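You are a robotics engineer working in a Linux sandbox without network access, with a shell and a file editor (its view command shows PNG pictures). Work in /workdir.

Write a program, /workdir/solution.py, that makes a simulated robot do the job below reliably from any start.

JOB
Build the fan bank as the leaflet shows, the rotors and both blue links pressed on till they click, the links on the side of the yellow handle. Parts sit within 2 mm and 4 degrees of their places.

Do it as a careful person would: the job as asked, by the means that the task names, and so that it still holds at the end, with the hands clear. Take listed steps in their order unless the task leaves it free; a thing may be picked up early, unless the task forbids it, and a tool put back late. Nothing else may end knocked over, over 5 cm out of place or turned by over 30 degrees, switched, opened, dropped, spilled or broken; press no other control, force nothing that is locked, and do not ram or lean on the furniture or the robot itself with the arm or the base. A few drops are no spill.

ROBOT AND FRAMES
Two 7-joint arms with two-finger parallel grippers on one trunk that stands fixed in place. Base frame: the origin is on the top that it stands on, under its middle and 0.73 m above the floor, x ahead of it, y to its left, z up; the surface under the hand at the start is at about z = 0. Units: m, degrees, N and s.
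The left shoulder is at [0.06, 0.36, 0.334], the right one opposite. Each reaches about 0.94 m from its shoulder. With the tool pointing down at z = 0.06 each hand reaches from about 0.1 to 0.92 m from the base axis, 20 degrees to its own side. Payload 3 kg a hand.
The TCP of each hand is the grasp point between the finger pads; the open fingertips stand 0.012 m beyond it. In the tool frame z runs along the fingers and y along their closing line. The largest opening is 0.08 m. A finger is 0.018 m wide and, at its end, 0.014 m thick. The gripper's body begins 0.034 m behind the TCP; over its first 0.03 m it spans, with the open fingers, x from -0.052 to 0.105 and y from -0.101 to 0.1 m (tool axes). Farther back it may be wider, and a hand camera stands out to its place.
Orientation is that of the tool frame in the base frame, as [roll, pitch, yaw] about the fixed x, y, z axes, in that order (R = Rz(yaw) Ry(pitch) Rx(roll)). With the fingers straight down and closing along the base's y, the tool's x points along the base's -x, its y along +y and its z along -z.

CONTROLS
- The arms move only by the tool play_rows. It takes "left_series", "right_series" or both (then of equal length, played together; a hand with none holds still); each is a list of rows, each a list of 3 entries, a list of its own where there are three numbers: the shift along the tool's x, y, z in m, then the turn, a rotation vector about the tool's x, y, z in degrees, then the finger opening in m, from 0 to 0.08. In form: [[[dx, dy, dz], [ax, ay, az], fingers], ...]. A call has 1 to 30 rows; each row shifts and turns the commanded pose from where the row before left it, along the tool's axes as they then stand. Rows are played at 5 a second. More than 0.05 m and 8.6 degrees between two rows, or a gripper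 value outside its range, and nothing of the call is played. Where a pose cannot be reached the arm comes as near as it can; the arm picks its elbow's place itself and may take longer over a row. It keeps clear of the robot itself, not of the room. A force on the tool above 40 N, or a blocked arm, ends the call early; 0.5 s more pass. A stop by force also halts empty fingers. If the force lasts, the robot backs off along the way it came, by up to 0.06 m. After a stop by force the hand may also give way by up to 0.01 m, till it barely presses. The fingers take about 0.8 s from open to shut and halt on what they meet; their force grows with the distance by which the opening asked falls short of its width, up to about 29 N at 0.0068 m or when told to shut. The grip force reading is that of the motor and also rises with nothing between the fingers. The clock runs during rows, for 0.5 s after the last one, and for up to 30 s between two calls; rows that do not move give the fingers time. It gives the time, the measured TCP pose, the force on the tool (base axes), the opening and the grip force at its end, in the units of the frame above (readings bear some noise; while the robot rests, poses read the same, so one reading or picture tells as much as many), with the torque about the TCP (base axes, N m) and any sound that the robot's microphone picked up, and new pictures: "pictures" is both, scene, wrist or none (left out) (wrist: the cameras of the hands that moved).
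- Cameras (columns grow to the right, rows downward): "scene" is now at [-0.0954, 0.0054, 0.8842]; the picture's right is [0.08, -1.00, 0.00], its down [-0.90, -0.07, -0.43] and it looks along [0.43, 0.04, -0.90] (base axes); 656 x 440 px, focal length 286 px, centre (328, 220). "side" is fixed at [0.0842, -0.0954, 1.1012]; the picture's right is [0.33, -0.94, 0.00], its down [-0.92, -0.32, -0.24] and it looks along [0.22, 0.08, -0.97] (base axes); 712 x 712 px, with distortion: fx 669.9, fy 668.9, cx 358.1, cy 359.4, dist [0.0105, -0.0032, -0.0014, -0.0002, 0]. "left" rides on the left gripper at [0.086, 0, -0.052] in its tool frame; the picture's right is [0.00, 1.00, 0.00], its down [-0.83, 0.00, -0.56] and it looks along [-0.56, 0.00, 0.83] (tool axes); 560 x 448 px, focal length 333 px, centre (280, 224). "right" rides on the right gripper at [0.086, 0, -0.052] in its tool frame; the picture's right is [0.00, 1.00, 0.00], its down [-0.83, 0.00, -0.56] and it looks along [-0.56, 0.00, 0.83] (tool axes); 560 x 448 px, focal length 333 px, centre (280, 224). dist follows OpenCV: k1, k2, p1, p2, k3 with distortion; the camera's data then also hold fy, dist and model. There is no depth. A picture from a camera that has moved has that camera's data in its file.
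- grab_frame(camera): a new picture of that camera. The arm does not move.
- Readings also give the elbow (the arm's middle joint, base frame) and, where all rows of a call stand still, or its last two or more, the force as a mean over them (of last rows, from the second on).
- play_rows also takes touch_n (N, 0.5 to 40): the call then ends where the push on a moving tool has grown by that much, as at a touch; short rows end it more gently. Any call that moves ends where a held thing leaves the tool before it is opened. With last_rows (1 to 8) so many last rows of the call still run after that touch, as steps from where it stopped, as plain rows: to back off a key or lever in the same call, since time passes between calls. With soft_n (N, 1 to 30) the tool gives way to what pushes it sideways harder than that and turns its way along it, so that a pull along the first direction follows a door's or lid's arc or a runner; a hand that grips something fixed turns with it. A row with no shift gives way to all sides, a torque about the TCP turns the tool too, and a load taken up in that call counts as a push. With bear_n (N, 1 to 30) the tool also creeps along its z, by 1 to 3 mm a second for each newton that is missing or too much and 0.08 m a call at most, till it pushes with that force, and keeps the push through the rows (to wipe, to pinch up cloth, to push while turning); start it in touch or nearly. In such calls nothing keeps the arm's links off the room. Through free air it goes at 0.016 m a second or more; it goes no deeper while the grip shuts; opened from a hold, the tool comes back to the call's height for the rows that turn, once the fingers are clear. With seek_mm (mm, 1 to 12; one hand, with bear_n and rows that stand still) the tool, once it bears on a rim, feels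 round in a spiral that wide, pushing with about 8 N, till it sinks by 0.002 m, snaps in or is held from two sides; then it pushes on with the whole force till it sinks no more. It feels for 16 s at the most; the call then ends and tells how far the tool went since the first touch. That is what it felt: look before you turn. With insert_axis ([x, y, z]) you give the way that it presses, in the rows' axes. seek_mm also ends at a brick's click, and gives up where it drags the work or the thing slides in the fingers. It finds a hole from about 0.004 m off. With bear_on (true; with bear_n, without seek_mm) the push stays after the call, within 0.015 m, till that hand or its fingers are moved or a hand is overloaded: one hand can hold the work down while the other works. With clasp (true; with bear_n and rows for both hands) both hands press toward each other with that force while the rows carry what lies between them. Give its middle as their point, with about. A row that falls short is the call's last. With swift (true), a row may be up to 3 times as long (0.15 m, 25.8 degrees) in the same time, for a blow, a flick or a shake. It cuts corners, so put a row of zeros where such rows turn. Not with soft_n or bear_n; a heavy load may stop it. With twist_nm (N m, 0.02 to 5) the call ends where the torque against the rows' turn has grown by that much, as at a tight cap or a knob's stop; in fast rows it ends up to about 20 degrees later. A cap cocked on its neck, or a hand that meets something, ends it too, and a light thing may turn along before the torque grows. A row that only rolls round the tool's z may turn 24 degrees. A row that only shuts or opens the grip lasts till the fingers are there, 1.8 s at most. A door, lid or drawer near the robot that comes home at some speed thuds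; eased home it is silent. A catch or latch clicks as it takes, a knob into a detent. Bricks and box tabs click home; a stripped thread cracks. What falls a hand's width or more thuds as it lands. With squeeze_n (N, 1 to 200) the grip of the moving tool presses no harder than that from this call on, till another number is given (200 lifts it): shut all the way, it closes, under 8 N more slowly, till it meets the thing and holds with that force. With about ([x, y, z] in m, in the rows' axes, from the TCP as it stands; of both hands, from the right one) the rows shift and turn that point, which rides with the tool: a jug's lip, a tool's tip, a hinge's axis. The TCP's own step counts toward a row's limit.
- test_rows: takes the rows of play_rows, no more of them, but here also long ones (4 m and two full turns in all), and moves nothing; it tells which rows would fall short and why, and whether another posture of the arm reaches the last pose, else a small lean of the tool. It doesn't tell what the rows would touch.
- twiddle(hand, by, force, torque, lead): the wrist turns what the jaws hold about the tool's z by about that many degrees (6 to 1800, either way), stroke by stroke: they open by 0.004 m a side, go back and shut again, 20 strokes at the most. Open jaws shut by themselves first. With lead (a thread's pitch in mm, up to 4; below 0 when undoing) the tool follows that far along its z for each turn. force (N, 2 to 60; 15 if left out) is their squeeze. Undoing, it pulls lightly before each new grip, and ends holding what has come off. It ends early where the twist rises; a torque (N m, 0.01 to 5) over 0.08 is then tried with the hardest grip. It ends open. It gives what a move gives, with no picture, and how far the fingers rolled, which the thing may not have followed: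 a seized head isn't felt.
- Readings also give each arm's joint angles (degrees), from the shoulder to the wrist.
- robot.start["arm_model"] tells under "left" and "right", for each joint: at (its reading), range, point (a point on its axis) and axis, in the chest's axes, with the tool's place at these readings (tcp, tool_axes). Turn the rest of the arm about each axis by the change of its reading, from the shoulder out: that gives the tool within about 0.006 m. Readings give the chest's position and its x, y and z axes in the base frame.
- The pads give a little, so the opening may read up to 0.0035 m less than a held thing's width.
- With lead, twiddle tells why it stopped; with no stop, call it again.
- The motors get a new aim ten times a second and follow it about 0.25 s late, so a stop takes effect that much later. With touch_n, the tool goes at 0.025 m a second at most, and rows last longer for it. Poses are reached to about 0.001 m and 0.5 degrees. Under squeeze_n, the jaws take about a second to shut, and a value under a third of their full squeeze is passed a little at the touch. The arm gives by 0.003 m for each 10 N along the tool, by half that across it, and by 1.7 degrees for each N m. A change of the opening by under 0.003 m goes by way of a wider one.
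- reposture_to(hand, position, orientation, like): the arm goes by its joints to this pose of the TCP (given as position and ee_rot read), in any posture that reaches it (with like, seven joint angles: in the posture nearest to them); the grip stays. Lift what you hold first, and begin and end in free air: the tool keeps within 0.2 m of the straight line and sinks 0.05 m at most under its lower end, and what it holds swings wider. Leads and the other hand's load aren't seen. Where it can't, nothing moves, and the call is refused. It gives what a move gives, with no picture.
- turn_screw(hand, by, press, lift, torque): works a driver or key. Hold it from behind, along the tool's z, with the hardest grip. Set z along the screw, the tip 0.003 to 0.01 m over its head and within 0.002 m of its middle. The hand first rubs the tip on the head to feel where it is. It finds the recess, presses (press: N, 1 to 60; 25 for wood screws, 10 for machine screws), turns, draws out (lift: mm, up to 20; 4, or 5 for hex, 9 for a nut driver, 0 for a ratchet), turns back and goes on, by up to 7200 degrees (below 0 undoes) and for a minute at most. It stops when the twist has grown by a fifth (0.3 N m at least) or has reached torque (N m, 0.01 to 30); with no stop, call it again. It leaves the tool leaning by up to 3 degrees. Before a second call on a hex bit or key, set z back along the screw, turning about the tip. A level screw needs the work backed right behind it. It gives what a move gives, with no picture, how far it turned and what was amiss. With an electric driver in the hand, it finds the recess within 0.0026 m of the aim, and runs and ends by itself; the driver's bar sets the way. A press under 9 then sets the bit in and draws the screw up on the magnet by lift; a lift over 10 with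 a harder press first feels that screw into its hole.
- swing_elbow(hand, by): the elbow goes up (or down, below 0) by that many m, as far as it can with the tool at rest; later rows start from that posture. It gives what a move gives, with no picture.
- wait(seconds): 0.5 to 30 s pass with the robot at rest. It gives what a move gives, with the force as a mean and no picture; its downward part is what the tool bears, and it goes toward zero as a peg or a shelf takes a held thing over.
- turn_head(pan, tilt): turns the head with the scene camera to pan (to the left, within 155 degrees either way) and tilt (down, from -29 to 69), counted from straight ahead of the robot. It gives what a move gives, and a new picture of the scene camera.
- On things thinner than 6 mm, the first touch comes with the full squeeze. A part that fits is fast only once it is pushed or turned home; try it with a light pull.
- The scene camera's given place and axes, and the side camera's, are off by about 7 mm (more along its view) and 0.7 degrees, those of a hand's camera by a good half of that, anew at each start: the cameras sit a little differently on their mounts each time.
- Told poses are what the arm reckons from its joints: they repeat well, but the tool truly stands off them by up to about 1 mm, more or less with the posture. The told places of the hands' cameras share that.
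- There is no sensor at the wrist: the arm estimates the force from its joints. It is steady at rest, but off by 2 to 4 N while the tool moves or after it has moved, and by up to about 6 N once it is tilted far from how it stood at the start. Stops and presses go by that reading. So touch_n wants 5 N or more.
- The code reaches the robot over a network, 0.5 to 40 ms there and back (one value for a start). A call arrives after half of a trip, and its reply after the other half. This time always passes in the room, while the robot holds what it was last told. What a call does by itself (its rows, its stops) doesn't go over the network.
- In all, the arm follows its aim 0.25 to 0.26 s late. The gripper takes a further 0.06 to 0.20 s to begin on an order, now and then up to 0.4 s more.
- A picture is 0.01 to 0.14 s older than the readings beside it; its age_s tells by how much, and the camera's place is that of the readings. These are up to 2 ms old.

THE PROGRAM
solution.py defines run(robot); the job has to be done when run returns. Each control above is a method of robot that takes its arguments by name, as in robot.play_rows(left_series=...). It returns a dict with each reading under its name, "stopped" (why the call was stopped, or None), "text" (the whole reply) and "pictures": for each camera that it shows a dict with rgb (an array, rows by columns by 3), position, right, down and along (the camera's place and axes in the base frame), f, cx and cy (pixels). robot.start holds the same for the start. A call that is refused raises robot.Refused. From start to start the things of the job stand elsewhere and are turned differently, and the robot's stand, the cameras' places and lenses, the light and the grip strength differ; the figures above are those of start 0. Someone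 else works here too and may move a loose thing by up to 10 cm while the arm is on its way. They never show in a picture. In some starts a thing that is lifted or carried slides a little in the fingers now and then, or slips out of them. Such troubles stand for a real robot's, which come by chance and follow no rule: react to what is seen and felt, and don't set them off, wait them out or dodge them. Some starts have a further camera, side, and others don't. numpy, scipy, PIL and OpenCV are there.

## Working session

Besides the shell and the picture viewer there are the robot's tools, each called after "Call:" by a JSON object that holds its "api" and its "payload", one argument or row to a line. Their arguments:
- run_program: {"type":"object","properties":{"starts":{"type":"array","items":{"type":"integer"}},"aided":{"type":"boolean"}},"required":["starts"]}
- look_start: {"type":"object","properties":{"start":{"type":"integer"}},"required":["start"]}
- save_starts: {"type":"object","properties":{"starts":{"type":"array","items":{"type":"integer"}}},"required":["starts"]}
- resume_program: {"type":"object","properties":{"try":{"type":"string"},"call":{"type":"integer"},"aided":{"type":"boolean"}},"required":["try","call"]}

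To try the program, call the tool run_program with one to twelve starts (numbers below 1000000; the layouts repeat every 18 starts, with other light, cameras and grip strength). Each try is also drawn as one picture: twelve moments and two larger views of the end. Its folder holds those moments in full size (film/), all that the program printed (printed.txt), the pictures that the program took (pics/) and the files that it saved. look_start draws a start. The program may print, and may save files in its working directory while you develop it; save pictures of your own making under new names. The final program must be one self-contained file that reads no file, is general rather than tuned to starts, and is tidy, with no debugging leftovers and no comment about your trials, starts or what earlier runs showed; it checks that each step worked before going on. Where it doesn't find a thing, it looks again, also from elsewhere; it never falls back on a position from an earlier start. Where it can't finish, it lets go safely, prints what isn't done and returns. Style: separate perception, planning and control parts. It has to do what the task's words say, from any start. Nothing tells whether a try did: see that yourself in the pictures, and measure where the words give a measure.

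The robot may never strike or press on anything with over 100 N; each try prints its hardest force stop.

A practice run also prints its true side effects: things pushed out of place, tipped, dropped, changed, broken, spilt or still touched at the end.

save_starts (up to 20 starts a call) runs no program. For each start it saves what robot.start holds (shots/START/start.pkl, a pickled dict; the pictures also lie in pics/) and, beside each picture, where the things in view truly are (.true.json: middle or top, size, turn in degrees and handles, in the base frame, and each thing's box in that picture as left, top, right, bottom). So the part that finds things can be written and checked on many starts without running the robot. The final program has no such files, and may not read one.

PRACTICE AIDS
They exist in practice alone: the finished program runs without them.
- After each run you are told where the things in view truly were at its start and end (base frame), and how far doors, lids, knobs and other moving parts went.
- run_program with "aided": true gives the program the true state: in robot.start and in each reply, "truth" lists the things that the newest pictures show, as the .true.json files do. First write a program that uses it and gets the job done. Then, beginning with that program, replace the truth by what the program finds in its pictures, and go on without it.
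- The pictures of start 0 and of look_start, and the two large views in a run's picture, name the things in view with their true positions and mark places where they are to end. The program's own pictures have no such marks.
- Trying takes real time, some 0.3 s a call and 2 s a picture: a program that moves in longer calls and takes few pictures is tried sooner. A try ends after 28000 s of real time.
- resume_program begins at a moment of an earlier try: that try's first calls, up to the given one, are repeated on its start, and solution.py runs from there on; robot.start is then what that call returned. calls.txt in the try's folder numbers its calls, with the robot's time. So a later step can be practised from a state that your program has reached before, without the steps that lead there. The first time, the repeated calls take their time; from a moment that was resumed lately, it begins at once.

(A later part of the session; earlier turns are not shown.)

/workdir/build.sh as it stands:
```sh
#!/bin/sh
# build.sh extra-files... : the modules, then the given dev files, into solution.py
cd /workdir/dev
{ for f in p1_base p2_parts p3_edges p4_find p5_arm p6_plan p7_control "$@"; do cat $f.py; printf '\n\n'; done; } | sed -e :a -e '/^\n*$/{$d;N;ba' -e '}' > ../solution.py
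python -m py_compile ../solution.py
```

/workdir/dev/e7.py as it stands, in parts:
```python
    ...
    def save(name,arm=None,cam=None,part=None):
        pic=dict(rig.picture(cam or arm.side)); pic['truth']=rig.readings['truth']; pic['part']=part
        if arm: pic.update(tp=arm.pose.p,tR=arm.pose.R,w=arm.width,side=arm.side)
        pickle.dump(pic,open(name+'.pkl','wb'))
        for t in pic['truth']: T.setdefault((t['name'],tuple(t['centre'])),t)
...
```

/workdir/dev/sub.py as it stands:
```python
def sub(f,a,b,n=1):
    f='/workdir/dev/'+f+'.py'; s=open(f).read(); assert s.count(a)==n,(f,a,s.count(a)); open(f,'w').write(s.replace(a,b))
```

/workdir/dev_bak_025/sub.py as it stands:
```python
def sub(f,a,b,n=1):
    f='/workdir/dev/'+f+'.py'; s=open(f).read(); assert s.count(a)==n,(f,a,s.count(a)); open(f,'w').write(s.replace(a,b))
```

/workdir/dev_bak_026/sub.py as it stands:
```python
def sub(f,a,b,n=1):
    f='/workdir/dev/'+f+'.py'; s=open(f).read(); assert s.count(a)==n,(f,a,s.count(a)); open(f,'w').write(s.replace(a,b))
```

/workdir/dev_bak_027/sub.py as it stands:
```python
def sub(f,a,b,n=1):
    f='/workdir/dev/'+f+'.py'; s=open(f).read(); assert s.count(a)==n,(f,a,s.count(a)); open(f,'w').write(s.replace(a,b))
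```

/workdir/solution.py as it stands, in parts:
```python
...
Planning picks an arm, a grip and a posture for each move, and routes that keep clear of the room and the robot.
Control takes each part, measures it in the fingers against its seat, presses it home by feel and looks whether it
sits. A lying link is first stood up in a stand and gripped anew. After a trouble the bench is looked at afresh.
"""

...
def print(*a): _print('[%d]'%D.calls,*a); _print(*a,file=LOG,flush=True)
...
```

```bash
cd /workdir && cat dev/p3_edges.py dev/p5_arm.py
```

```text
# ======================================================================================
# Perception: pictures, and fitting the edges of a model to them
# ======================================================================================

CHANNELS = {
    "r": lambda r, g, b: r,
    "g": lambda r, g, b: g,
    "b": lambda r, g, b: b,
    "light": lambda r, g, b: (r + g + b) / 3,
    "white": lambda r, g, b: np.minimum(r, b),
    "red": lambda r, g, b: r - 0.7 * g - 0.3 * b,
    "blue": lambda r, g, b: b - np.maximum(r, g),
    "yellow": lambda r, g, b: (r + g) / 2 - b,
    "gold": lambda r, g, b: np.minimum(r, 1.25 * g) - 1.5 * b,
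    "pink": lambda r, g, b: (r + b) / 2 - g,
    "teal": lambda r, g, b: g - r,
}

# The first and last hue in degrees, and the least saturation.
COLOURS = {"teal": (155, 202, 0.22), "blue": (207, 250, 0.33), "pale blue": (209, 250, 0.13),
           "yellow": (40, 65, 0.55), "pale yellow": (43, 65, 0.33), "red": (345, 381, 0.45)}

# The share of a model's visible outlines that a picture must bear out: to find the thing, to confirm it where
# it was put, and to follow it where it has just been seen.
GOOD_SHARE, FAIR_SHARE, WEAK_SHARE = 0.55, 0.45, 0.33


class View:
    """One picture with the pose of its camera and the bodies that block its sight."""

    def __init__(self, picture, camera=None, blockers=()):
        self.rgb = np.asarray(picture["rgb"])
        self.camera = camera or told_camera(picture)
        self.focal = np.array([picture["f"], picture.get("fy", picture["f"])], float)
        self.centre = np.array([picture["cx"], picture["cy"]], float) - 0.5
        self.dist = np.array(picture.get("dist", np.zeros(5)), float)
        self.blockers = list(blockers)
        self._channels = {}

    def blocked_by(self, blockers):
        """The same view with more bodies in its way, each a pose and a solid."""
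        view = copy.copy(self)
        view.blockers = self.blockers + blockers
        return view

    def within(self, frame):
        """The same view for poses that are given in this frame."""
        view, back = copy.copy(self), frame.inv()
        view.camera, view.blockers = back @ self.camera, [(back @ pose, solid) for pose, solid in self.blockers]
        return view

    def channel(self, name):
        if name not in self._channels:
            mixed = CHANNELS[name](*cv2.split(self.rgb.astype(np.float32)))
            self._channels[name] = cv2.GaussianBlur(mixed, (0, 0), 0.7)
        return self._channels[name]

    def mask(self, colour):
        first, last, least = COLOURS[colour]
        smooth = cv2.GaussianBlur(self.rgb.astype(np.float32) / 255, (0, 0), 0.8)
        hue, saturation, value = cv2.split(cv2.cvtColor(smooth, cv2.COLOR_RGB2HSV))
        return ((hue - first) % 360 < last - first) & (saturation > least) & (value > 0.1)

    def depth(self, points):
        return self.camera.inv()(points)[..., 2]

    def project(self, points, camera=None):
        local = (camera or self.camera).inv()(points)
        depth = np.maximum(local[..., 2], 1e-3)
        x, y = local[..., 0] / depth, local[..., 1] / depth
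        if self.dist.any():
            k1, k2, p1, p2, k3 = self.dist
            r2 = np.minimum(x * x + y * y, 2.0)
            gain = 1 + r2 * (k1 + r2 * (k2 + r2 * k3))
            x, y = (x * gain + 2 * p1 * x * y + p2 * (r2 + 2 * x * x),
                    y * gain + 2 * p2 * x * y + p1 * (r2 + 2 * y * y))
        return np.stack([x, y], -1) * self.focal + self.centre

    def rays(self, pixels):
        K = np.array([[self.focal[0], 0, self.centre[0]], [0, self.focal[1], self.centre[1]], [0, 0, 1]])
        flat = cv2.undistortPoints(np.asarray(pixels, float).reshape(-1, 1, 2), K, self.dist)[:, 0]
        return unit(np.c_[flat, np.ones(len(flat))] @ self.camera.R.T)

    def on_plane(self, pixels, z):
        rays = self.rays(pixels)
        return self.camera.p + rays * ((z - self.camera.p[2]) / np.minimum(rays[:, 2:], -1e-3))

    def sees(self, points, border=3.0):
        pixels = self.project(points)
        seen = np.all((pixels > border) & (pixels < np.array(self.rgb.shape[1::-1]) - 1 - border), 1)
        for pose, solid in self.blockers:
            back = pose.inv()
            seen &= ~solid.hides(back(self.camera.p), back(points), 1.0 * MM)
        return seen

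    def sample(self, channel, pixels):
        return ndimage.map_coordinates(self.channel(channel), [pixels[..., 1], pixels[..., 0]],
                                       order=1, mode="nearest")


def told_camera(picture):
    axes = np.stack([picture["right"], picture["down"], picture["along"]], 1)
    return Pose(picture["position"], Rotation.from_matrix(axes).as_matrix())


class Outline:
    """The outline of a convex cloud of model points, along which a colour channel steps.

    sign is 1 where the channel is higher inside and -1 where it is lower. Of "this or that" channel the steeper
    step counts, and with no channel any step.
    keep picks the stretches that can be trusted; behind lists solids of the same part that may hide it.
    """

    def __init__(self, vertices, channel=None, sign=1, keep=None, behind=(), spacing=3.0):
        self.vertices, self.channel, self.sign = vertices, channel, sign
        self.keep, self.behind, self.spacing = keep, behind, spacing

    def at(self, pose):
        """The same outline in a frame in which its part has this pose."""
        behind = [Solid(pose(solid.vertices)) for solid in self.behind]
        keep = self.keep and (lambda points: self.keep(pose.inv()(points)))
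        return Outline(pose(self.vertices), self.channel, self.sign, keep, behind, self.spacing)

    def unsigned(self):
        return Outline(self.vertices, None, 1, self.keep, self.behind, self.spacing)

    def hidden_by(self, solids):
        return Outline(self.vertices, self.channel, self.sign, self.keep, [*self.behind, *solids], self.spacing)

    def trace(self, view, pose):
        """Visible points of the outline, in the part's frame, with their outward normals in the picture."""
        world = pose(self.vertices)
        if view.depth(world).min() < 0.005:
            return np.zeros((0, 3)), np.zeros((0, 2))
        pixels = view.project(world)
        ring = cv2.convexHull(pixels.astype(np.float32), returnPoints=False)[:, 0]
        after = np.roll(ring, -1)
        sides = pixels[after] - pixels[ring]
        ends = np.r_[0, np.cumsum(np.linalg.norm(sides, axis=1))]
        count = int(np.clip(ends[-1] / self.spacing, 12, 300))
        at = (np.arange(count) + 0.5) * ends[-1] / count
        k = np.clip(np.searchsorted(ends, at) - 1, 0, len(ring) - 1)
        share = ((at - ends[k]) / np.maximum(ends[k + 1] - ends[k], 1e-9))[:, None]
        points = self.vertices[ring[k]] * (1 - share) + self.vertices[after[k]] * share
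        normals = unit(sides[k][:, ::-1] * [1, -1])
        eye = pose.inv()(view.camera.p)
        seen = view.sees(pose(points))
        for solid in self.behind:
            seen &= ~solid.hides(eye, points, 0.5 * MM)
        if self.keep:
            seen &= self.keep(points)
        return points[seen], normals[seen]


def find_steps(view, outline, pixels, normals, reach):
    """Offset along each normal to the outline's colour step within reach, and how steep that step is."""
    offsets = np.arange(-reach - 1.5, reach + 1.51, 0.5)
    lines = pixels[:, None] + normals[:, None] * offsets[:, None]
    across = normals[:, None, ::-1] * [1, -1]

    def fall(channel):
        profile = sum(view.sample(channel, lines + side * across) for side in (-0.7, 0, 0.7)) / 3
        return (profile[:, :-4] - profile[:, 4:]) / 2

    if outline.channel:
        slope = np.max([outline.sign * fall(channel) for channel in outline.channel.split(" or ")], 0)
    else:
        slope = np.sqrt(sum(fall(channel) ** 2 for channel in "rgb") / 3)
    offsets = offsets[2:-2]
    inner = slope[:, 1:-1]
    peaks = np.where((inner >= slope[:, :-2]) & (inner >= slope[:, 2:]), inner, 0)
    best = (np.sqrt(np.maximum(peaks, 0)) / (1 + (offsets[1:-1] / reach) ** 2)).argmax(1)
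    rows = np.arange(len(best))
    a, b, c = (slope[rows, best + i] for i in range(3))
    fine = np.clip(0.5 * (a - c) / np.minimum(a - 2 * b + c, -1e-6), -0.5, 0.5)
    return offsets[best + 1] + 0.5 * fine, peaks[rows, best]


class Matches:
    """Points of a model's outlines, each with the place in a picture where its edge was found."""

    def __init__(self, view, outlines, pose, reach):
        self.view = view
        parts = [(np.zeros((0, 3)), np.zeros((0, 2)), np.zeros((0, 2)), np.zeros(0))]
        for outline in outlines:
            points, normals = outline.trace(view, pose)
            if len(points):
                pixels = view.project(pose(points))
                offset, steepness = find_steps(view, outline, pixels, normals, reach)
                parts.append((points, normals, pixels + normals * offset[:, None],
                              np.clip((steepness - 1.5) / 4.0, 0, 1)))
        self.points, self.normals, self.found, self.weights = map(np.concatenate, zip(*parts))

    def misses(self, pose, camera=None):
        """By how many pixels each point misses its edge."""
        return dot(self.view.project(pose(self.points), camera) - self.found, self.normals)


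class JointMatches:
    """The matches of one model in several pictures."""

    def __init__(self, views, outlines, pose, reach):
        self.each = [Matches(view, outlines, pose, reach) for view in views]
        self.weights = np.concatenate([matches.weights for matches in self.each])

    def misses(self, pose):
        return np.concatenate([matches.misses(pose) for matches in self.each])


def match(view, outlines, pose, reach):
    return (JointMatches if isinstance(view, list) else Matches)(view, outlines, pose, reach)


class Fit:
    """A model's pose with the share of its visible outlines that the picture bears out, to about slack pixels.

    Its evidence also counts how much is visible. In place of a view, a list of views may be given to any fit.
    """

    def __init__(self, view, outlines, pose, slack=1.1):
        matches = match(view, outlines, pose, round(1.6 * slack))
        self.pose = pose
        self.support = np.sqrt(matches.weights) * np.exp(-(matches.misses(pose) / slack) ** 2)
        self.share = self.support.sum() / max(len(self.support), 40)
        self.evidence = (self.support - 0.4).sum()
        self.good = self.share > GOOD_SHARE


def spread(shift, height, tilt, yaw):
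    """How far a guess may be off: sideways and up in mm, in tilt and yaw in degrees."""
    return np.r_[np.array([shift, shift, height]) * MM, np.radians([tilt, tilt, yaw])]


def robust_step(misses, weights, drift, doubt, reach):
    """The change of the unknowns that brings misses(change) near zero, leaving out stray edges.

    drift is how far the unknowns have come from their guess, and doubt how far that guess may be off.
    """
    count = len(doubt)
    base = misses(np.zeros(count))
    J = np.stack([(misses(1e-5 * e) - base) / 1e-5 for e in np.eye(count)], 1)
    prior, step = np.diag(1 / doubt ** 2), np.zeros(count)
    for cut in np.array([1.5, 1.0, 0.7, 0.6]) * reach:
        trust = weights * np.maximum(1 - ((base + J @ step) / cut) ** 2, 0) ** 2
        step = -np.linalg.solve(J.T @ (J * trust[:, None]) + prior, J.T @ (trust * base) + prior @ drift)
    return step


def fit_model(view, outlines, guess, doubt, reaches=(8, 5, 3, 2, 2), start=None):
    """Pull a model's outlines onto the picture's edges, looking for them so many pixels away in each round."""
    pose = start or guess
    for reach in reaches:
        matches = match(view, outlines, pose, reach)
        pose = pose.nudged(robust_step(lambda step: matches.misses(pose.nudged(step)), matches.weights,
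                                       guess.step_to(pose), doubt, reach))
    return Fit(view, outlines, pose)


def best_fit(view, outlines, guesses, doubt, merit=lambda fit: fit.share):
    """Fit from many guesses, going on with the better ones after each stage."""
    field = [(guess, None) for guess in guesses]
    for reaches in ((10, 6), (5, 3), (3, 2, 2)):
        field = [(guess, fit_model(view, outlines, guess, doubt, reaches, fit and fit.pose)) for guess, fit in field]
        field = sorted(field, key=lambda entry: -merit(entry[1]))[:max(3, len(field) // 3)]
    return field[0][1]
# ======================================================================================
# Planning: the arm's kinematics and shape
# ======================================================================================

def angle_about(axis, u, v):
    """The angle about the axis that takes u to v."""
    return np.arctan2(dot(np.cross(u, v), axis), dot(u, v) - dot(u, axis) * dot(v, axis))


def angles_for_dot(axis, u, v, value):
    """Both angles by which u turns about the axis till its dot product with v is value (nan if none)."""
    along = dot(u, axis) * dot(v, axis)
    a, b = dot(u, v) - along, dot(np.cross(axis, u), v)
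    with np.errstate(invalid="ignore", divide="ignore"):
        half = np.arccos((value - along) / np.hypot(a, b))
    return np.arctan2(b, a) + half, np.arctan2(b, a) - half


# Balls that cover each link: (joint at whose point it is measured, x, y, z, radius) in mm, with the arm
# upright at zero readings, x ahead and y toward the other arm.
LINK_BALLS = [
    [(1, 0, 0, -160, 66), (1, 0, -15, -100, 66), (1, 0, -25, 0, 66), (1, 0, -75, 0, 62)],
    [(1, 0, 25, 0, 66), (1, 0, 75, 0, 62), (1, 0, 25, 90, 66), (1, 0, 0, 160, 64)],
    [(2, 0, 0, -90, 64), (2, 40, 30, -45, 62), (3, 0, 60, 0, 60), (3, 0, 20, 0, 60)],
    [(3, 0, -20, 0, 60), (3, 0, -60, 0, 60), (3, -45, -30, 45, 62), (3, -82, 0, 95, 64)],
    [(4, 0, 0, -220, 64), (4, 0, 45, -170, 55), (4, 0, 80, -120, 45), (4, 0, 88, -65, 46), (4, 0, 75, 0, 58)],
    [(4, 0, 0, 0, 56), (4, -45, 0, 0, 56), (4, -88, 0, -40, 52), (4, -88, 0, 20, 54)],
    [(6, 0, 0, -30, 54), (6, 0, 62, -35, 30), (6, 0, -62, -35, 30), (6, -55, 0, -28, 18)],
]


class Chain:
    """Forward and closed-form inverse kinematics of one arm, and the balls that cover it."""

    def __init__(self, model, chest):
        self.at, self.range = np.radians(model["at"]), np.radians(model["range"])
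        self.point = chest(model["point"])
        self.axis = unit(np.array(model["axis"]) @ chest.R.T)
        self.tool = chest @ Pose(model["tcp"], Rotation.from_matrix(np.array(model["tool_axes"]).T).as_matrix())
        upright = self.frames(np.zeros((1, 7)))
        joints = [R[0] @ p + t[0] for p, (R, t) in zip(self.point, upright)]
        inward = np.array([1, -np.sign(joints[0][1]), 1]) * MM
        self.balls = [(np.array([joints[b[0]] + inward * b[1:4] for b in link]) - t[0]) @ R[0]
                      for link, (R, t) in zip(LINK_BALLS, upright)]
        self.radii = np.array([b[4] for link in LINK_BALLS for b in link]) * MM
        self.link_of = np.array([k for k, link in enumerate(LINK_BALLS) for _ in link])

    def frames(self, q):
        """For each link, the rotations and shifts that take it from the model's posture to the postures q."""
        R, t, out = np.eye(3), np.zeros(3), []
        for k in range(7):
            step = spin(self.axis[k], q[:, k] - self.at[k])
            t = t + apply(R, self.point[k] - step @ self.point[k])
            R = R @ step
            out.append((R, t))
        return out

    def tool_of(self, frames):
        R, t = frames[-1]
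        return R @ self.tool.p + t, R @ self.tool.R

    def balls_of(self, frames):
        return np.concatenate([b @ R.transpose(0, 2, 1) + t[:, None] for b, (R, t) in zip(self.balls, frames)], 1)

    def pose(self, q):
        p, R = self.tool_of(self.frames(q[None]))
        return Pose(p[0], R[0])

    def jacobian(self, frames):
        tcp, _ = self.tool_of(frames)
        axes = np.stack([R @ a for a, (R, _) in zip(self.axis, frames)], 1)
        points = np.stack([R @ p + t for p, (R, t) in zip(self.point, frames)], 1)
        return np.concatenate([np.cross(axes, tcp[:, None] - points), axes], 2).transpose(0, 2, 1)

    def track(self, q, pose):
        """Follow a nearby pose with the least motion of the joints; gives postures, their frames and misses."""
        for _ in range(3):
            frames = self.frames(q)
            p, R = self.tool_of(frames)
            error = np.c_[pose.p - p, 0.5 * np.cross(R, pose.R, axis=-2).sum(-1)]
            if np.abs(error).max() < 1e-4:
                break
            J = self.jacobian(frames)
            pull = np.linalg.solve(J @ J.transpose(0, 2, 1) + 1e-5 * np.eye(6), error[..., None])
            q = q + np.clip((J.transpose(0, 2, 1) @ pull)[..., 0], -0.4, 0.4)
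        return q, frames, np.linalg.norm(error, axis=1)

    def margins(self, q):
        """How far each joint is from its nearer end, in degrees."""
        return np.degrees(np.minimum(q - self.range[:, 0], self.range[:, 1] - q))

    def postures(self, pose, step=3.0):
        """The postures that reach the pose, for readings of the last joint that many degrees apart."""
        a, P = self.axis, self.point
        d7 = np.arange(*self.range[6], np.radians(step)) - self.at[6]
        G7 = pose.R @ self.tool.R.T
        G6 = G7 @ spin(a[6], -d7)
        wrist = pose.p + G7 @ (P[6] - self.tool.p) + G6 @ (P[5] - P[6]) - P[1]
        fore, upper = P[5] - P[3], P[1] - P[3]
        wrist_in_6 = apply(G6.transpose(0, 2, 1), wrist)
        found = []
        for d4 in angles_for_dot(a[3], fore, upper, (fore @ fore + upper @ upper - dot(wrist, wrist)) / 2):
            R4 = spin(a[3], d4)
            wrist_in_4 = apply(R4.transpose(0, 2, 1), R4 @ fore - upper)
            for d6 in angles_for_dot(a[5], wrist_in_6, a[4], wrist_in_4 @ a[4]):
                R6 = spin(a[5], d6)
                d5 = angle_about(a[4], apply(R6, wrist_in_6), wrist_in_4)
                G3 = G6 @ (R4 @ spin(a[4], d5) @ R6).transpose(0, 2, 1)
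                for d2 in angles_for_dot(a[1], a[2], a[0], G3 @ a[2] @ a[0]):
                    R2 = spin(a[1], d2)
                    d1 = angle_about(a[0], R2 @ a[2], G3 @ a[2])
                    R3 = (spin(a[0], d1) @ R2).transpose(0, 2, 1) @ G3
                    found.append(np.stack([d1, d2, angle_about(a[2], a[1], R3 @ a[1]), d4, d5, d6, d7], 1))
        middle = self.range.mean(1)
        q = wrap(np.concatenate(found) + self.at - middle, 2 * np.pi) + middle
        q = q[np.isfinite(q).all(1)]
        return q[self.margins(q).min(1) > 0]
```

View /workdir/start0/pics/000_scene.png

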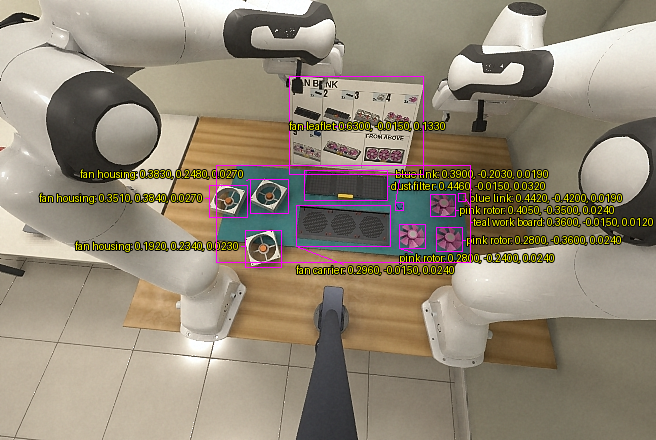

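```bash
cd /workdir && python - <<'E'
exec(open('dev/sub.py').read())
sub('p1_base','''Control takes each part, measures it in the fingers against its seat, presses it home by feel and looks whether it
sits. A lying link is first stood up in a stand and gripped anew. After a trouble the bench is looked at afresh.
''','''Control takes each part, measures it in the fingers against its seat, presses it home by feel, listens for the click
of a rotor or link and looks whether it sits. A lying link is first stood up in a stand and gripped anew, and links
are carried low. After a trouble the bench is looked at afresh; a wedged link is pinched or dragged into the open.
''')
E
./build.sh p8_job && awk 'length>120' solution.py | wc -l && wc -l solution.py && (python -m pyflakes solution.py 2>&1 | head) ; python - <<'E'
import re,ast
src=open('/workdir/solution.py').read()
t=ast.parse(src)
names=set()
for n in ast.walk(t):
    if isinstance(n,(ast.FunctionDef,ast.ClassDef)): names.add(n.name)
for n in t.body:
    if isinstance(n,ast.Assign):
        for x in ast.walk(n):
            if isinstance(x,ast.Name) and isinstance(x.ctx,ast.Store): names.add(x.id)
for n in sorted(names):
    if len(re.findall(r'\b'+n+r'\b',src))<2 and not n.startswith('__'): print('unused',n)
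E
grep -n -i "truth\|debug\|trial\|start [0-9]\|open(\|pickle" solution.py; cp solution.py solution_029.py
```

```text
0
2348 solution.py
python3.13: No module named pyflakes
unused run
```

Call:
{"api": "run_program", "payload": {
  "starts": [700,701,702,703,704,705,706,707,708,709,710,711]
}}

```text
start 700: the program ran to its end; ended at 604 s after 517 calls; force stops 1, the hardest at 40 N; side effects: none; picture: runs/029_start700/film.png
truly, at the start (base frame, m): dust filter middle [0.446, -0.015, 0.032], turned -90.0 degrees; fan housing middle [0.287, 0.238, 0.027], turned 71.0 degrees; fan housing middle [0.325, 0.403, 0.025], turned -105.0 degrees; fan housing middle [0.454, 0.25, 0.027], turned -12.0 degrees; pink rotor middle [0.28, -0.24, 0.024], turned -90.0 degrees; pink rotor middle [0.28, -0.36, 0.024], turned -90.0 degrees; pink rotor middle [0.405, -0.35, 0.024], turned -90.0 degrees; blue link middle [0.527, -0.33, 0.01], turned 151.0 degrees; blue link middle [0.503, -0.27, 0.019], turned -38.0 degrees; fan leaflet middle [0.63, -0.015, 0.133], turned -90.0 degrees; teal work board middle [0.36, -0.015, 0.012], turned -90.0 degrees; fan carrier middle [0.296, -0.015, 0.024], turned -90.0 degrees
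truly, at the end (base frame, m): dust filter middle [0.295, -0.015, 0.028], turned -90.0 degrees; fan housing middle [0.299, -0.109, 0.035], turned 90.0 degrees; fan housing middle [0.3, 0.08, 0.035], turned 180.0 degrees; fan housing middle [0.3, -0.014, 0.035], turned 0.0 degrees; pink rotor middle [0.299, -0.109, 0.036], turned -60.0 degrees; pink rotor middle [0.3, -0.014, 0.036], turned -30.0 degrees; pink rotor middle [0.3, 0.08, 0.036], turned -90.0 degrees; blue link middle [0.259, 0.032, 0.05], turned 90.0 degrees; blue link middle [0.258, -0.062, 0.05], turned 90.0 degrees
the housing is not where it was seen
The fan bank is built.

start 701: the program ran to its end; ended at 653 s after 545 calls; force stops 0; side effects: none; picture: runs/029_start701/film.png
truly, at the start (base frame, m): dust filter middle [0.446, -0.115, 0.032], turned -90.0 degrees; fan housing middle [0.285, 0.113, 0.027], turned -90.0 degrees; fan housing middle [0.206, 0.284, 0.026], turned 103.0 degrees; fan housing middle [0.458, 0.209, 0.027], turned -85.0 degrees; pink rotor middle [0.28, -0.34, 0.024], turned -90.0 degrees; pink rotor middle [0.28, -0.46, 0.024], turned -90.0 degrees; pink rotor middle [0.405, -0.45, 0.024], turned -90.0 degrees; blue link middle [0.405, -0.281, 0.019], turned -4.0 degrees; blue link middle [0.406, -0.349, 0.019], turned -137.0 degrees; fan leaflet middle [0.626, -0.098, 0.133], turned -91.0 degrees; teal work board middle [0.36, -0.115, 0.012], turned -90.0 degrees; fan carrier middle [0.296, -0.115, 0.024], turned -90.0 degrees
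truly, at the end (base frame, m): dust filter middle [0.293, -0.115, 0.028], turned -90.0 degrees; fan housing middle [0.3, -0.208, 0.035], turned -90.0 degrees; fan housing middle [0.3, -0.02, 0.035], turned 0.0 degrees; fan housing middle [0.3, -0.114, 0.035], turned 180.0 degrees; pink rotor middle [0.3, -0.208, 0.036], turned -60.0 degrees; pink rotor middle [0.3, -0.114, 0.036], turned -30.0 degrees; pink rotor middle [0.3, -0.02, 0.036], turned -30.0 degrees; blue link middle [0.259, -0.162, 0.05], turned 90.0 degrees; blue link middle [0.259, -0.068, 0.05], turned 90.0 degrees
The fan bank is built.

start 702: the program ran to its end; ended at 589 s after 531 calls; force stops 0; side effects: none; picture: runs/029_start702/film.png
truly, at the start (base frame, m): dust filter middle [0.446, -0.015, 0.032], turned -90.0 degrees; fan housing middle [0.192, 0.234, 0.023], turned 23.0 degrees; fan housing middle [0.351, 0.384, 0.027], turned -101.0 degrees; fan housing middle [0.383, 0.248, 0.027], turned -20.0 degrees; pink rotor middle [0.28, -0.24, 0.024], turned -90.0 degrees; pink rotor middle [0.28, -0.36, 0.024], turned -90.0 degrees; pink rotor middle [0.405, -0.35, 0.024], turned -90.0 degrees; blue link middle [0.442, -0.42, 0.019], turned 162.0 degrees; blue link middle [0.39, -0.203, 0.019], turned -149.0 degrees; fan leaflet middle [0.63, -0.015, 0.133], turned -90.0 degrees; teal work board middle [0.36, -0.015, 0.012], turned -90.0 degrees; fan carrier middle [0.296, -0.015, 0.024], turned -90.0 degrees
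truly, at the end (base frame, m): dust filter middle [0.295, -0.014, 0.028], turned -90.0 degrees; fan housing middle [0.3, -0.109, 0.035], turned 90.0 degrees; fan housing middle [0.3, 0.079, 0.035], turned -90.0 degrees; fan housing middle [0.3, -0.015, 0.035], turned 0.0 degrees; pink rotor middle [0.3, -0.109, 0.036], turned -60.0 degrees; pink rotor middle [0.3, -0.015, 0.036], turned -30.0 degrees; pink rotor middle [0.3, 0.079, 0.036], turned -86.0 degrees; blue link middle [0.259, 0.032, 0.05], turned 90.0 degrees; blue link middle [0.259, -0.062, 0.05], turned 90.0 degrees
The fan bank is built.

start 703: the program ran to its end; ended at 696 s after 564 calls; force stops 0; side effects: none; picture: runs/029_start703/film.png
truly, at the start (base frame, m): dust filter middle [0.396, -0.165, 0.032], turned -90.0 degrees; fan housing middle [0.177, 0.103, 0.027], turned 101.0 degrees; fan housing middle [0.168, 0.246, 0.027], turned -33.0 degrees; fan housing middle [0.412, 0.19, 0.027], turned 59.0 degrees; pink rotor middle [0.23, -0.39, 0.024], turned -90.0 degrees; pink rotor middle [0.23, -0.51, 0.024], turned -90.0 degrees; pink rotor middle [0.355, -0.5, 0.024], turned -90.0 degrees; blue link middle [0.143, -0.19, 0.01], turned 138.0 degrees; blue link middle [0.448, -0.376, 0.019], turned 77.0 degrees; fan leaflet middle [0.58, -0.165, 0.133], turned -90.0 degrees; teal work board middle [0.31, -0.165, 0.012], turned -90.0 degrees
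truly, at the end (base frame, m): dust filter middle [0.245, -0.165, 0.028], turned -90.0 degrees; fan housing middle [0.25, -0.259, 0.035], turned -180.0 degrees; fan housing middle [0.251, -0.071, 0.035], turned 0.0 degrees; fan housing middle [0.25, -0.165, 0.035], turned 0.0 degrees; pink rotor middle [0.25, -0.259, 0.036], turned -120.0 degrees; pink rotor middle [0.25, -0.165, 0.036], turned -27.0 degrees; pink rotor middle [0.251, -0.071, 0.036], turned -31.0 degrees; blue link middle [0.209, -0.212, 0.05], turned 89.0 degrees; blue link middle [0.209, -0.118, 0.05], turned 90.0 degrees
the rotor is not where it was seen
the left arm did not get through: refused: it found no way there; nothing moved
the left arm did not get through: refused: it found no way there; nothing moved
the left arm did not get through: refused: it found no way there; nothing moved
The fan bank is built.

start 704: the program ran to its end; ended at 536 s after 476 calls; force stops 0; side effects: none; picture: runs/029_start704/film.png
truly, at the start (base frame, m): dust filter middle [0.396, -0.065, 0.032], turned -90.0 degrees; fan housing middle [0.162, 0.172, 0.027], turned 130.0 degrees; fan housing middle [0.28, 0.366, 0.023], turned 43.0 degrees; fan housing middle [0.387, 0.178, 0.027], turned 95.0 degrees; pink rotor middle [0.23, -0.29, 0.024], turned -90.0 degrees; pink rotor middle [0.23, -0.41, 0.024], turned -90.0 degrees; pink rotor middle [0.355, -0.4, 0.024], turned -90.0 degrees; blue link middle [0.207, -0.502, 0.01], turned 93.0 degrees; blue link middle [0.364, -0.242, 0.019], turned 50.0 degrees; fan leaflet middle [0.58, -0.065, 0.133], turned -90.0 degrees; teal work board middle [0.31, -0.065, 0.012], turned -90.0 degrees; fan carrier middle [0.246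, -0.065, 0.024], turned -90.0 degrees
truly, at the end (base frame, m): dust filter middle [0.244, -0.065, 0.028], turned -90.0 degrees; fan housing middle [0.25, -0.159, 0.035], turned 180.0 degrees; fan housing middle [0.25, 0.03, 0.035], turned 0.0 degrees; fan housing middle [0.25, -0.064, 0.035], turned 90.0 degrees; pink rotor middle [0.25, -0.159, 0.036], turned -61.0 degrees; pink rotor middle [0.25, -0.064, 0.036], turned 3.0 degrees; pink rotor middle [0.25, 0.03, 0.036], turned -60.0 degrees; blue link middle [0.209, -0.018, 0.05], turned 90.0 degrees; blue link middle [0.208, -0.112, 0.05], turned 90.0 degrees
The fan bank is built.

start 705: the program ran to its end; ended at 651 s after 592 calls; force stops 0; side effects: none; picture: runs/029_start705/film.png
truly, at the start (base frame, m): dust filter middle [0.449, -0.039, 0.032], turned 88.0 degrees; fan housing middle [0.285, 0.213, 0.027], turned -90.0 degrees; fan housing middle [0.314, 0.43, 0.02], turned -90.0 degrees; fan housing middle [0.476, 0.279, 0.027], turned -164.0 degrees; pink rotor middle [0.28, -0.24, 0.024], turned -90.0 degrees; pink rotor middle [0.28, -0.36, 0.024], turned -90.0 degrees; pink rotor middle [0.405, -0.35, 0.024], turned -90.0 degrees; blue link middle [0.504, -0.264, 0.019], turned -65.0 degrees; blue link middle [0.492, -0.307, 0.019], turned 94.0 degrees; fan leaflet middle [0.63, -0.015, 0.133], turned -90.0 degrees; teal work board middle [0.36, -0.015, 0.012], turned -90.0 degrees; fan carrier middle [0.296, -0.015, 0.024], turned -90.0 degrees
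truly, at the end (base frame, m): dust filter middle [0.294, -0.015, 0.028], turned -90.0 degrees; fan housing middle [0.3, -0.109, 0.035], turned -90.0 degrees; fan housing middle [0.299, 0.08, 0.035], turned -180.0 degrees; fan housing middle [0.299, -0.015, 0.035], turned -180.0 degrees; pink rotor middle [0.3, -0.109, 0.036], turned -106.0 degrees; pink rotor middle [0.3, -0.015, 0.036], turned -60.0 degrees; pink rotor middle [0.3, 0.079, 0.036], turned -90.0 degrees; blue link middle [0.259, -0.062, 0.05], turned 91.0 degrees; blue link middle [0.258, 0.032, 0.05], turned 90.0 degrees
the rotor slipped out of the fingers
the link slipped out of the fingers
The fan bank is built.

start 706: the program ran to its end; ended at 664 s after 571 calls; force stops 0; side effects: none; picture: runs/029_start706/film.png
truly, at the start (base frame, m): dust filter middle [0.446, -0.115, 0.032], turned -90.0 degrees; fan housing middle [0.248, 0.121, 0.027], turned -166.0 degrees; fan housing middle [0.253, 0.244, 0.027], turned 175.0 degrees; fan housing middle [0.451, 0.161, 0.027], turned -11.0 degrees; pink rotor middle [0.28, -0.34, 0.024], turned -90.0 degrees; pink rotor middle [0.28, -0.46, 0.024], turned -90.0 degrees; pink rotor middle [0.405, -0.45, 0.024], turned -90.0 degrees; blue link middle [0.5, -0.299, 0.019], turned -117.0 degrees; blue link middle [0.36, -0.337, 0.019], turned 11.0 degrees; fan leaflet middle [0.63, -0.115, 0.133], turned -90.0 degrees; teal work board middle [0.36, -0.115, 0.012], turned -90.0 degrees; fan carrier middle [0.296, -0.115, 0.024], turned -90.0 degrees
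truly, at the end (base frame, m): dust filter middle [0.295, -0.114, 0.028], turned -90.0 degrees; fan housing middle [0.301, -0.209, 0.035], turned -180.0 degrees; fan housing middle [0.3, -0.021, 0.035], turned -180.0 degrees; fan housing middle [0.3, -0.115, 0.035], turned -90.0 degrees; pink rotor middle [0.301, -0.209, 0.036], turned -60.0 degrees; pink rotor middle [0.301, -0.115, 0.036], turned -30.0 degrees; pink rotor middle [0.3, -0.021, 0.036], turned -30.0 degrees; blue link middle [0.259, -0.068, 0.05], turned 90.0 degrees; blue link middle [0.259, -0.162, 0.05], turned -90.0 degrees
the housing is not where it was seen
the right arm did not get through: refused: it found no way there; nothing moved
The fan bank is built.

start 707: the program ran to its end; ended at 684 s after 587 calls; force stops 0; side effects: none; picture: runs/029_start707/film.png
truly, at the start (base frame, m): dust filter middle [0.446, -0.115, 0.032], turned -90.0 degrees; fan housing middle [0.319, 0.104, 0.027], turned 12.0 degrees; fan housing middle [0.213, 0.259, 0.027], turned 116.0 degrees; fan housing middle [0.378, 0.228, 0.027], turned -103.0 degrees; pink rotor middle [0.28, -0.34, 0.024], turned -90.0 degrees; pink rotor middle [0.28, -0.46, 0.024], turned -90.0 degrees; pink rotor middle [0.405, -0.45, 0.024], turned -90.0 degrees; blue link middle [0.413, -0.293, 0.019], turned -144.0 degrees; blue link middle [0.505, -0.425, 0.019], turned -147.0 degrees; fan leaflet middle [0.63, -0.115, 0.133], turned -90.0 degrees; teal work board middle [0.36, -0.115, 0.012], turned -90.0 degrees; fan carrier middle [0.296, -0.115, 0.024], turned -90.0 degrees
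truly, at the end (base frame, m): dust filter middle [0.294, -0.115, 0.028], turned -90.0 degrees; fan housing middle [0.3, -0.209, 0.035], turned 1.0 degrees; fan housing middle [0.3, -0.021, 0.035], turned 90.0 degrees; fan housing middle [0.3, -0.116, 0.035], turned -180.0 degrees; pink rotor middle [0.3, -0.209, 0.036], turned -60.0 degrees; pink rotor middle [0.3, -0.116, 0.036], turned -30.0 degrees; pink rotor middle [0.3, -0.021, 0.036], turned -29.0 degrees; blue link middle [0.259, -0.162, 0.05], turned 90.0 degrees; blue link middle [0.259, -0.068, 0.05], turned 90.0 degrees
the link is not where it was seen
The fan bank is built.

start 708: the program ran to its end; ended at 693 s after 588 calls; force stops 0; side effects: none; picture: runs/029_start708/film.png
truly, at the start (base frame, m): dust filter middle [0.446, -0.115, 0.032], turned -90.0 degrees; fan housing middle [0.188, 0.109, 0.022], turned 8.0 degrees; fan housing middle [0.197, 0.241, 0.024], turned -100.0 degrees; fan housing middle [0.335, 0.127, 0.027], turned 89.0 degrees; pink rotor middle [0.28, -0.34, 0.024], turned -90.0 degrees; pink rotor middle [0.28, -0.46, 0.024], turned -90.0 degrees; pink rotor middle [0.405, -0.45, 0.024], turned -90.0 degrees; blue link middle [0.214, -0.168, 0.019], turned 74.0 degrees; blue link middle [0.345, -0.538, 0.005], turned 0.0 degrees; fan leaflet middle [0.626, -0.105, 0.133], turned -89.0 degrees; teal work board middle [0.36, -0.115, 0.012], turned -90.0 degrees; fan carrier middle [0.296, -0.115, 0.024], turned -90.0 degrees
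truly, at the end (base frame, m): dust filter middle [0.295, -0.114, 0.028], turned -90.0 degrees; fan housing middle [0.301, -0.209, 0.035], turned 0.0 degrees; fan housing middle [0.301, -0.021, 0.035], turned -180.0 degrees; fan housing middle [0.301, -0.115, 0.035], turned 90.0 degrees; pink rotor middle [0.301, -0.209, 0.036], turned -60.0 degrees; pink rotor middle [0.301, -0.115, 0.036], turned -30.0 degrees; pink rotor middle [0.301, -0.021, 0.036], turned -30.0 degrees; blue link middle [0.259, -0.162, 0.05], turned 90.0 degrees; blue link middle [0.259, -0.068, 0.05], turned 91.0 degrees
The fan bank is built.

start 709: the program ran to its end; ended at 642 s after 570 calls; force stops 0; side effects: none; picture: runs/029_start709/film.png
truly, at the start (base frame, m): dust filter middle [0.446, 0.035, 0.032], turned -90.0 degrees; fan housing middle [0.285, 0.263, 0.027], turned -90.0 degrees; fan housing middle [0.306, 0.469, 0.022], turned 85.0 degrees; fan housing middle [0.471, 0.334, 0.027], turned -167.0 degrees; pink rotor middle [0.28, -0.19, 0.024], turned -90.0 degrees; pink rotor middle [0.28, -0.31, 0.024], turned -90.0 degrees; pink rotor middle [0.405, -0.3, 0.024], turned -90.0 degrees; blue link middle [0.411, -0.155, 0.019], turned -117.0 degrees; blue link middle [0.477, -0.278, 0.019], turned 150.0 degrees; fan leaflet middle [0.63, 0.035, 0.133], turned -90.0 degrees; teal work board middle [0.36, 0.035, 0.012], turned -90.0 degrees; fan carrier middle [0.296, 0.035, 0.024], turned -90.0 degrees
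truly, at the end (base frame, m): dust filter middle [0.294, 0.034, 0.028], turned -90.0 degrees; fan housing middle [0.3, -0.059, 0.035], turned -180.0 degrees; fan housing middle [0.299, 0.129, 0.035], turned 0.0 degrees; fan housing middle [0.299, 0.035, 0.035], turned -180.0 degrees; pink rotor middle [0.3, -0.059, 0.036], turned -59.0 degrees; pink rotor middle [0.3, 0.035, 0.036], turned -30.0 degrees; pink rotor middle [0.299, 0.129, 0.036], turned -29.0 degrees; blue link middle [0.258, -0.012, 0.05], turned 90.0 degrees; blue link middle [0.258, 0.082, 0.05], turned 90.0 degrees
The fan bank is built.

start 710: the program ran to its end; ended at 628 s after 561 calls; force stops 0; side effects: none; picture: runs/029_start710/film.png
truly, at the start (base frame, m): dust filter middle [0.451, 0.073, 0.032], turned 84.0 degrees; fan housing middle [0.285, 0.263, 0.027], turned -90.0 degrees; fan housing middle [0.308, 0.388, 0.027], turned -176.0 degrees; fan housing middle [0.501, 0.331, 0.027], turned -10.0 degrees; pink rotor middle [0.28, -0.19, 0.024], turned -90.0 degrees; pink rotor middle [0.28, -0.31, 0.024], turned -90.0 degrees; pink rotor middle [0.405, -0.3, 0.024], turned -90.0 degrees; blue link middle [0.184, -0.163, 0.005], turned 54.0 degrees; blue link middle [0.512, -0.316, 0.019], turned -115.0 degrees; fan leaflet middle [0.631, 0.026, 0.133], turned -90.0 degrees; teal work board middle [0.36, 0.035, 0.012], turned -90.0 degrees; fan carrier middle [0.296, 0.035, 0.024], turned -90.0 degrees
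truly, at the end (base frame, m): dust filter middle [0.294, 0.035, 0.028], turned -90.0 degrees; fan housing middle [0.3, -0.059, 0.035], turned -90.0 degrees; fan housing middle [0.3, 0.129, 0.035], turned -180.0 degrees; fan housing middle [0.3, 0.035, 0.035], turned -90.0 degrees; pink rotor middle [0.3, -0.059, 0.036], turned -60.0 degrees; pink rotor middle [0.3, 0.035, 0.036], turned -29.0 degrees; pink rotor middle [0.3, 0.129, 0.036], turned -30.0 degrees; blue link middle [0.259, -0.012, 0.05], turned -89.0 degrees; blue link middle [0.259, 0.082, 0.05], turned 90.0 degrees
The fan bank is built.

start 711: the program ran to its end; ended at 605 s after 543 calls; force stops 0; side effects: none; picture: runs/029_start711/film.png
truly, at the start (base frame, m): dust filter middle [0.446, -0.015, 0.032], turned -90.0 degrees; fan housing middle [0.218, 0.211, 0.027], turned -108.0 degrees; fan housing middle [0.265, 0.352, 0.027], turned 77.0 degrees; fan housing middle [0.425, 0.296, 0.027], turned -117.0 degrees; pink rotor middle [0.28, -0.24, 0.024], turned -90.0 degrees; pink rotor middle [0.28, -0.36, 0.024], turned -90.0 degrees; pink rotor middle [0.405, -0.35, 0.024], turned -90.0 degrees; blue link middle [0.475, -0.305, 0.019], turned -2.0 degrees; blue link middle [0.495, -0.386, 0.019], turned 159.0 degrees; fan leaflet middle [0.63, -0.015, 0.133], turned -90.0 degrees; teal work board middle [0.36, -0.015, 0.012], turned -90.0 degrees; fan carrier middle [0.296, -0.015, 0.024], turned -90.0 degrees
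truly, at the end (base frame, m): dust filter middle [0.295, -0.014, 0.028], turned -90.0 degrees; fan housing middle [0.301, -0.109, 0.035], turned 180.0 degrees; fan housing middle [0.3, 0.08, 0.035], turned 0.0 degrees; fan housing middle [0.3, -0.014, 0.035], turned -90.0 degrees; pink rotor middle [0.301, -0.109, 0.036], turned -89.0 degrees; pink rotor middle [0.3, -0.014, 0.036], turned -30.0 degrees; pink rotor middle [0.3, 0.08, 0.036], turned -90.0 degrees; blue link middle [0.259, -0.062, 0.05], turned 90.0 degrees; blue link middle [0.259, 0.032, 0.05], turned 90.0 degrees
the rotor is not where it was seen
The fan bank is built.
```

```bash
cd /workdir && cmp solution.py solution_029.py && echo same; ls runs/029_start700 | head; head -5 runs/029_start700/calls.txt | cut -c1-300; for s in $(seq 700 711); do echo -n "$s snaps: "; grep -c -i "snap" runs/029_start$s/calls.txt; done; grep -n -i "force\|stopp" runs/029_start700/calls.txt | cut -c1-260 | head -20
```

```text
same
calls.txt
film
film.png
pics
printed.txt
solution.py
1 1.4 s play_rows
2 3.1 s play_rows
3 4.7 s reposture_to
4 7.0 s reposture_to
5 7.8 s play_rows
700 snaps: 0
701 snaps: 0
702 snaps: 0
703 snaps: 0
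704 snaps: 0
705 snaps: 0
706 snaps: 0
707 snaps: 0
708 snaps: 0
709 snaps: 0
710 snaps: 0
711 snaps: 0
```

View /workdir/runs/029_start705/film.png

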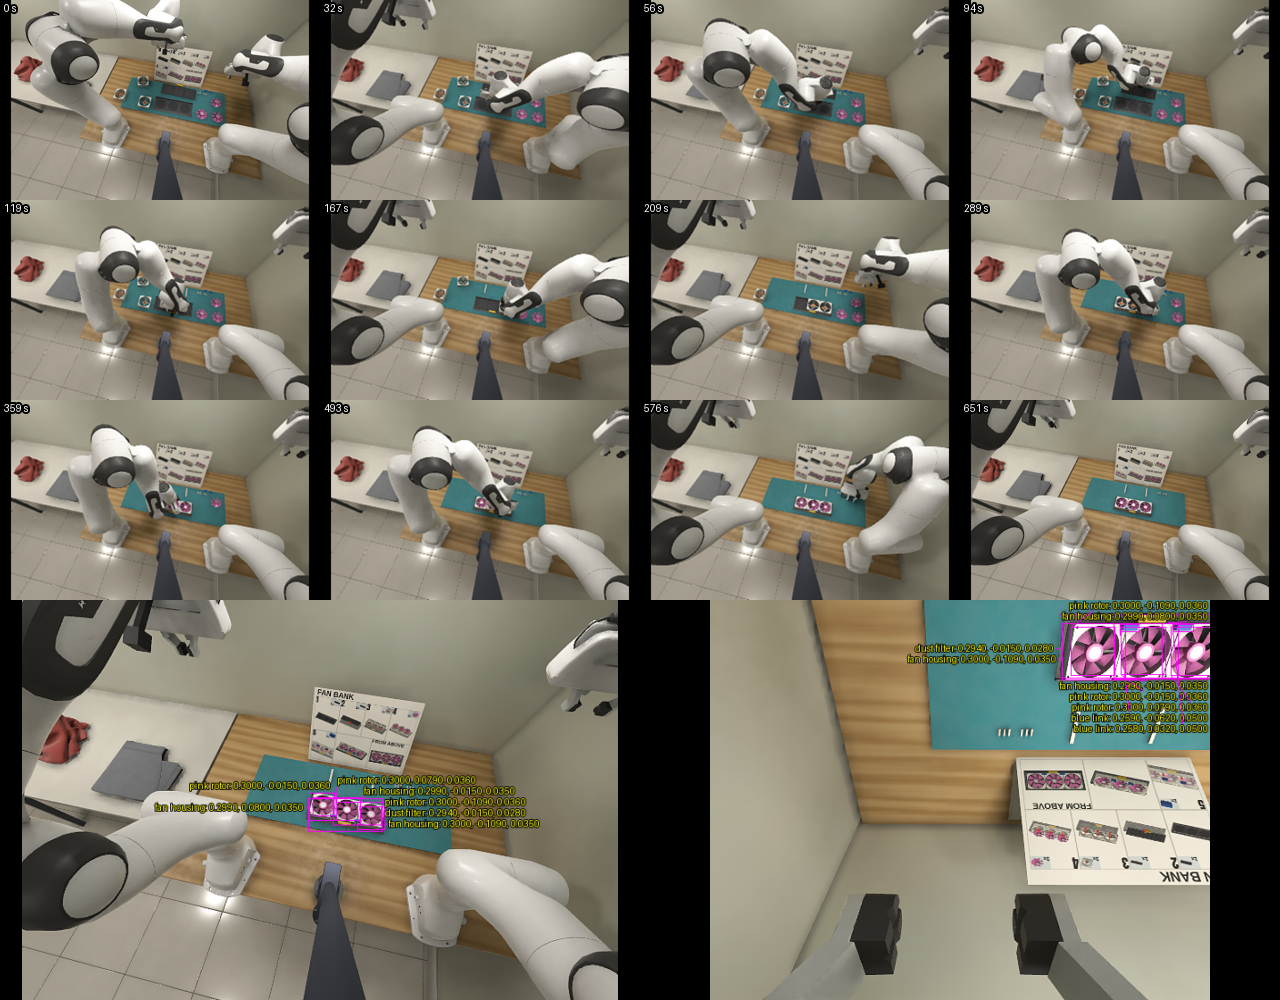

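```bash
cd /workdir && mkdir -p v && python - <<'E'
import glob
from PIL import Image, ImageDraw
ims=[]
for s in range(700,712):
    f=sorted(glob.glob(f'runs/029_start{s}/pics/*.png')+glob.glob(f'runs/029_start{s}/pics/*.jpg'))
    im=Image.open(f[-1]).convert('RGB').resize((480,384)); ImageDraw.Draw(im).text((4,4),f'{s} {f[-1].split("/")[-1]} n={len(f)}',fill=(255,255,0)); ims.append(im)
M=Image.new('RGB',(480*4,384*3))
for k,im in enumerate(ims): M.paste(im,(480*(k%4),384*(k//4)))
M.save('v/end029.png')
E
cat runs/029_start700/printed.txt; awk '{print $4}' runs/029_start700/calls.txt | sort | uniq -c; grep -v "play_rows$\|reposture_to$\|grab_frame$" runs/029_start700/calls.txt | head
```

```text
the housing is not where it was seen
The fan bank is built.
     86 grab_frame
    285 play_rows
    146 reposture_to
```

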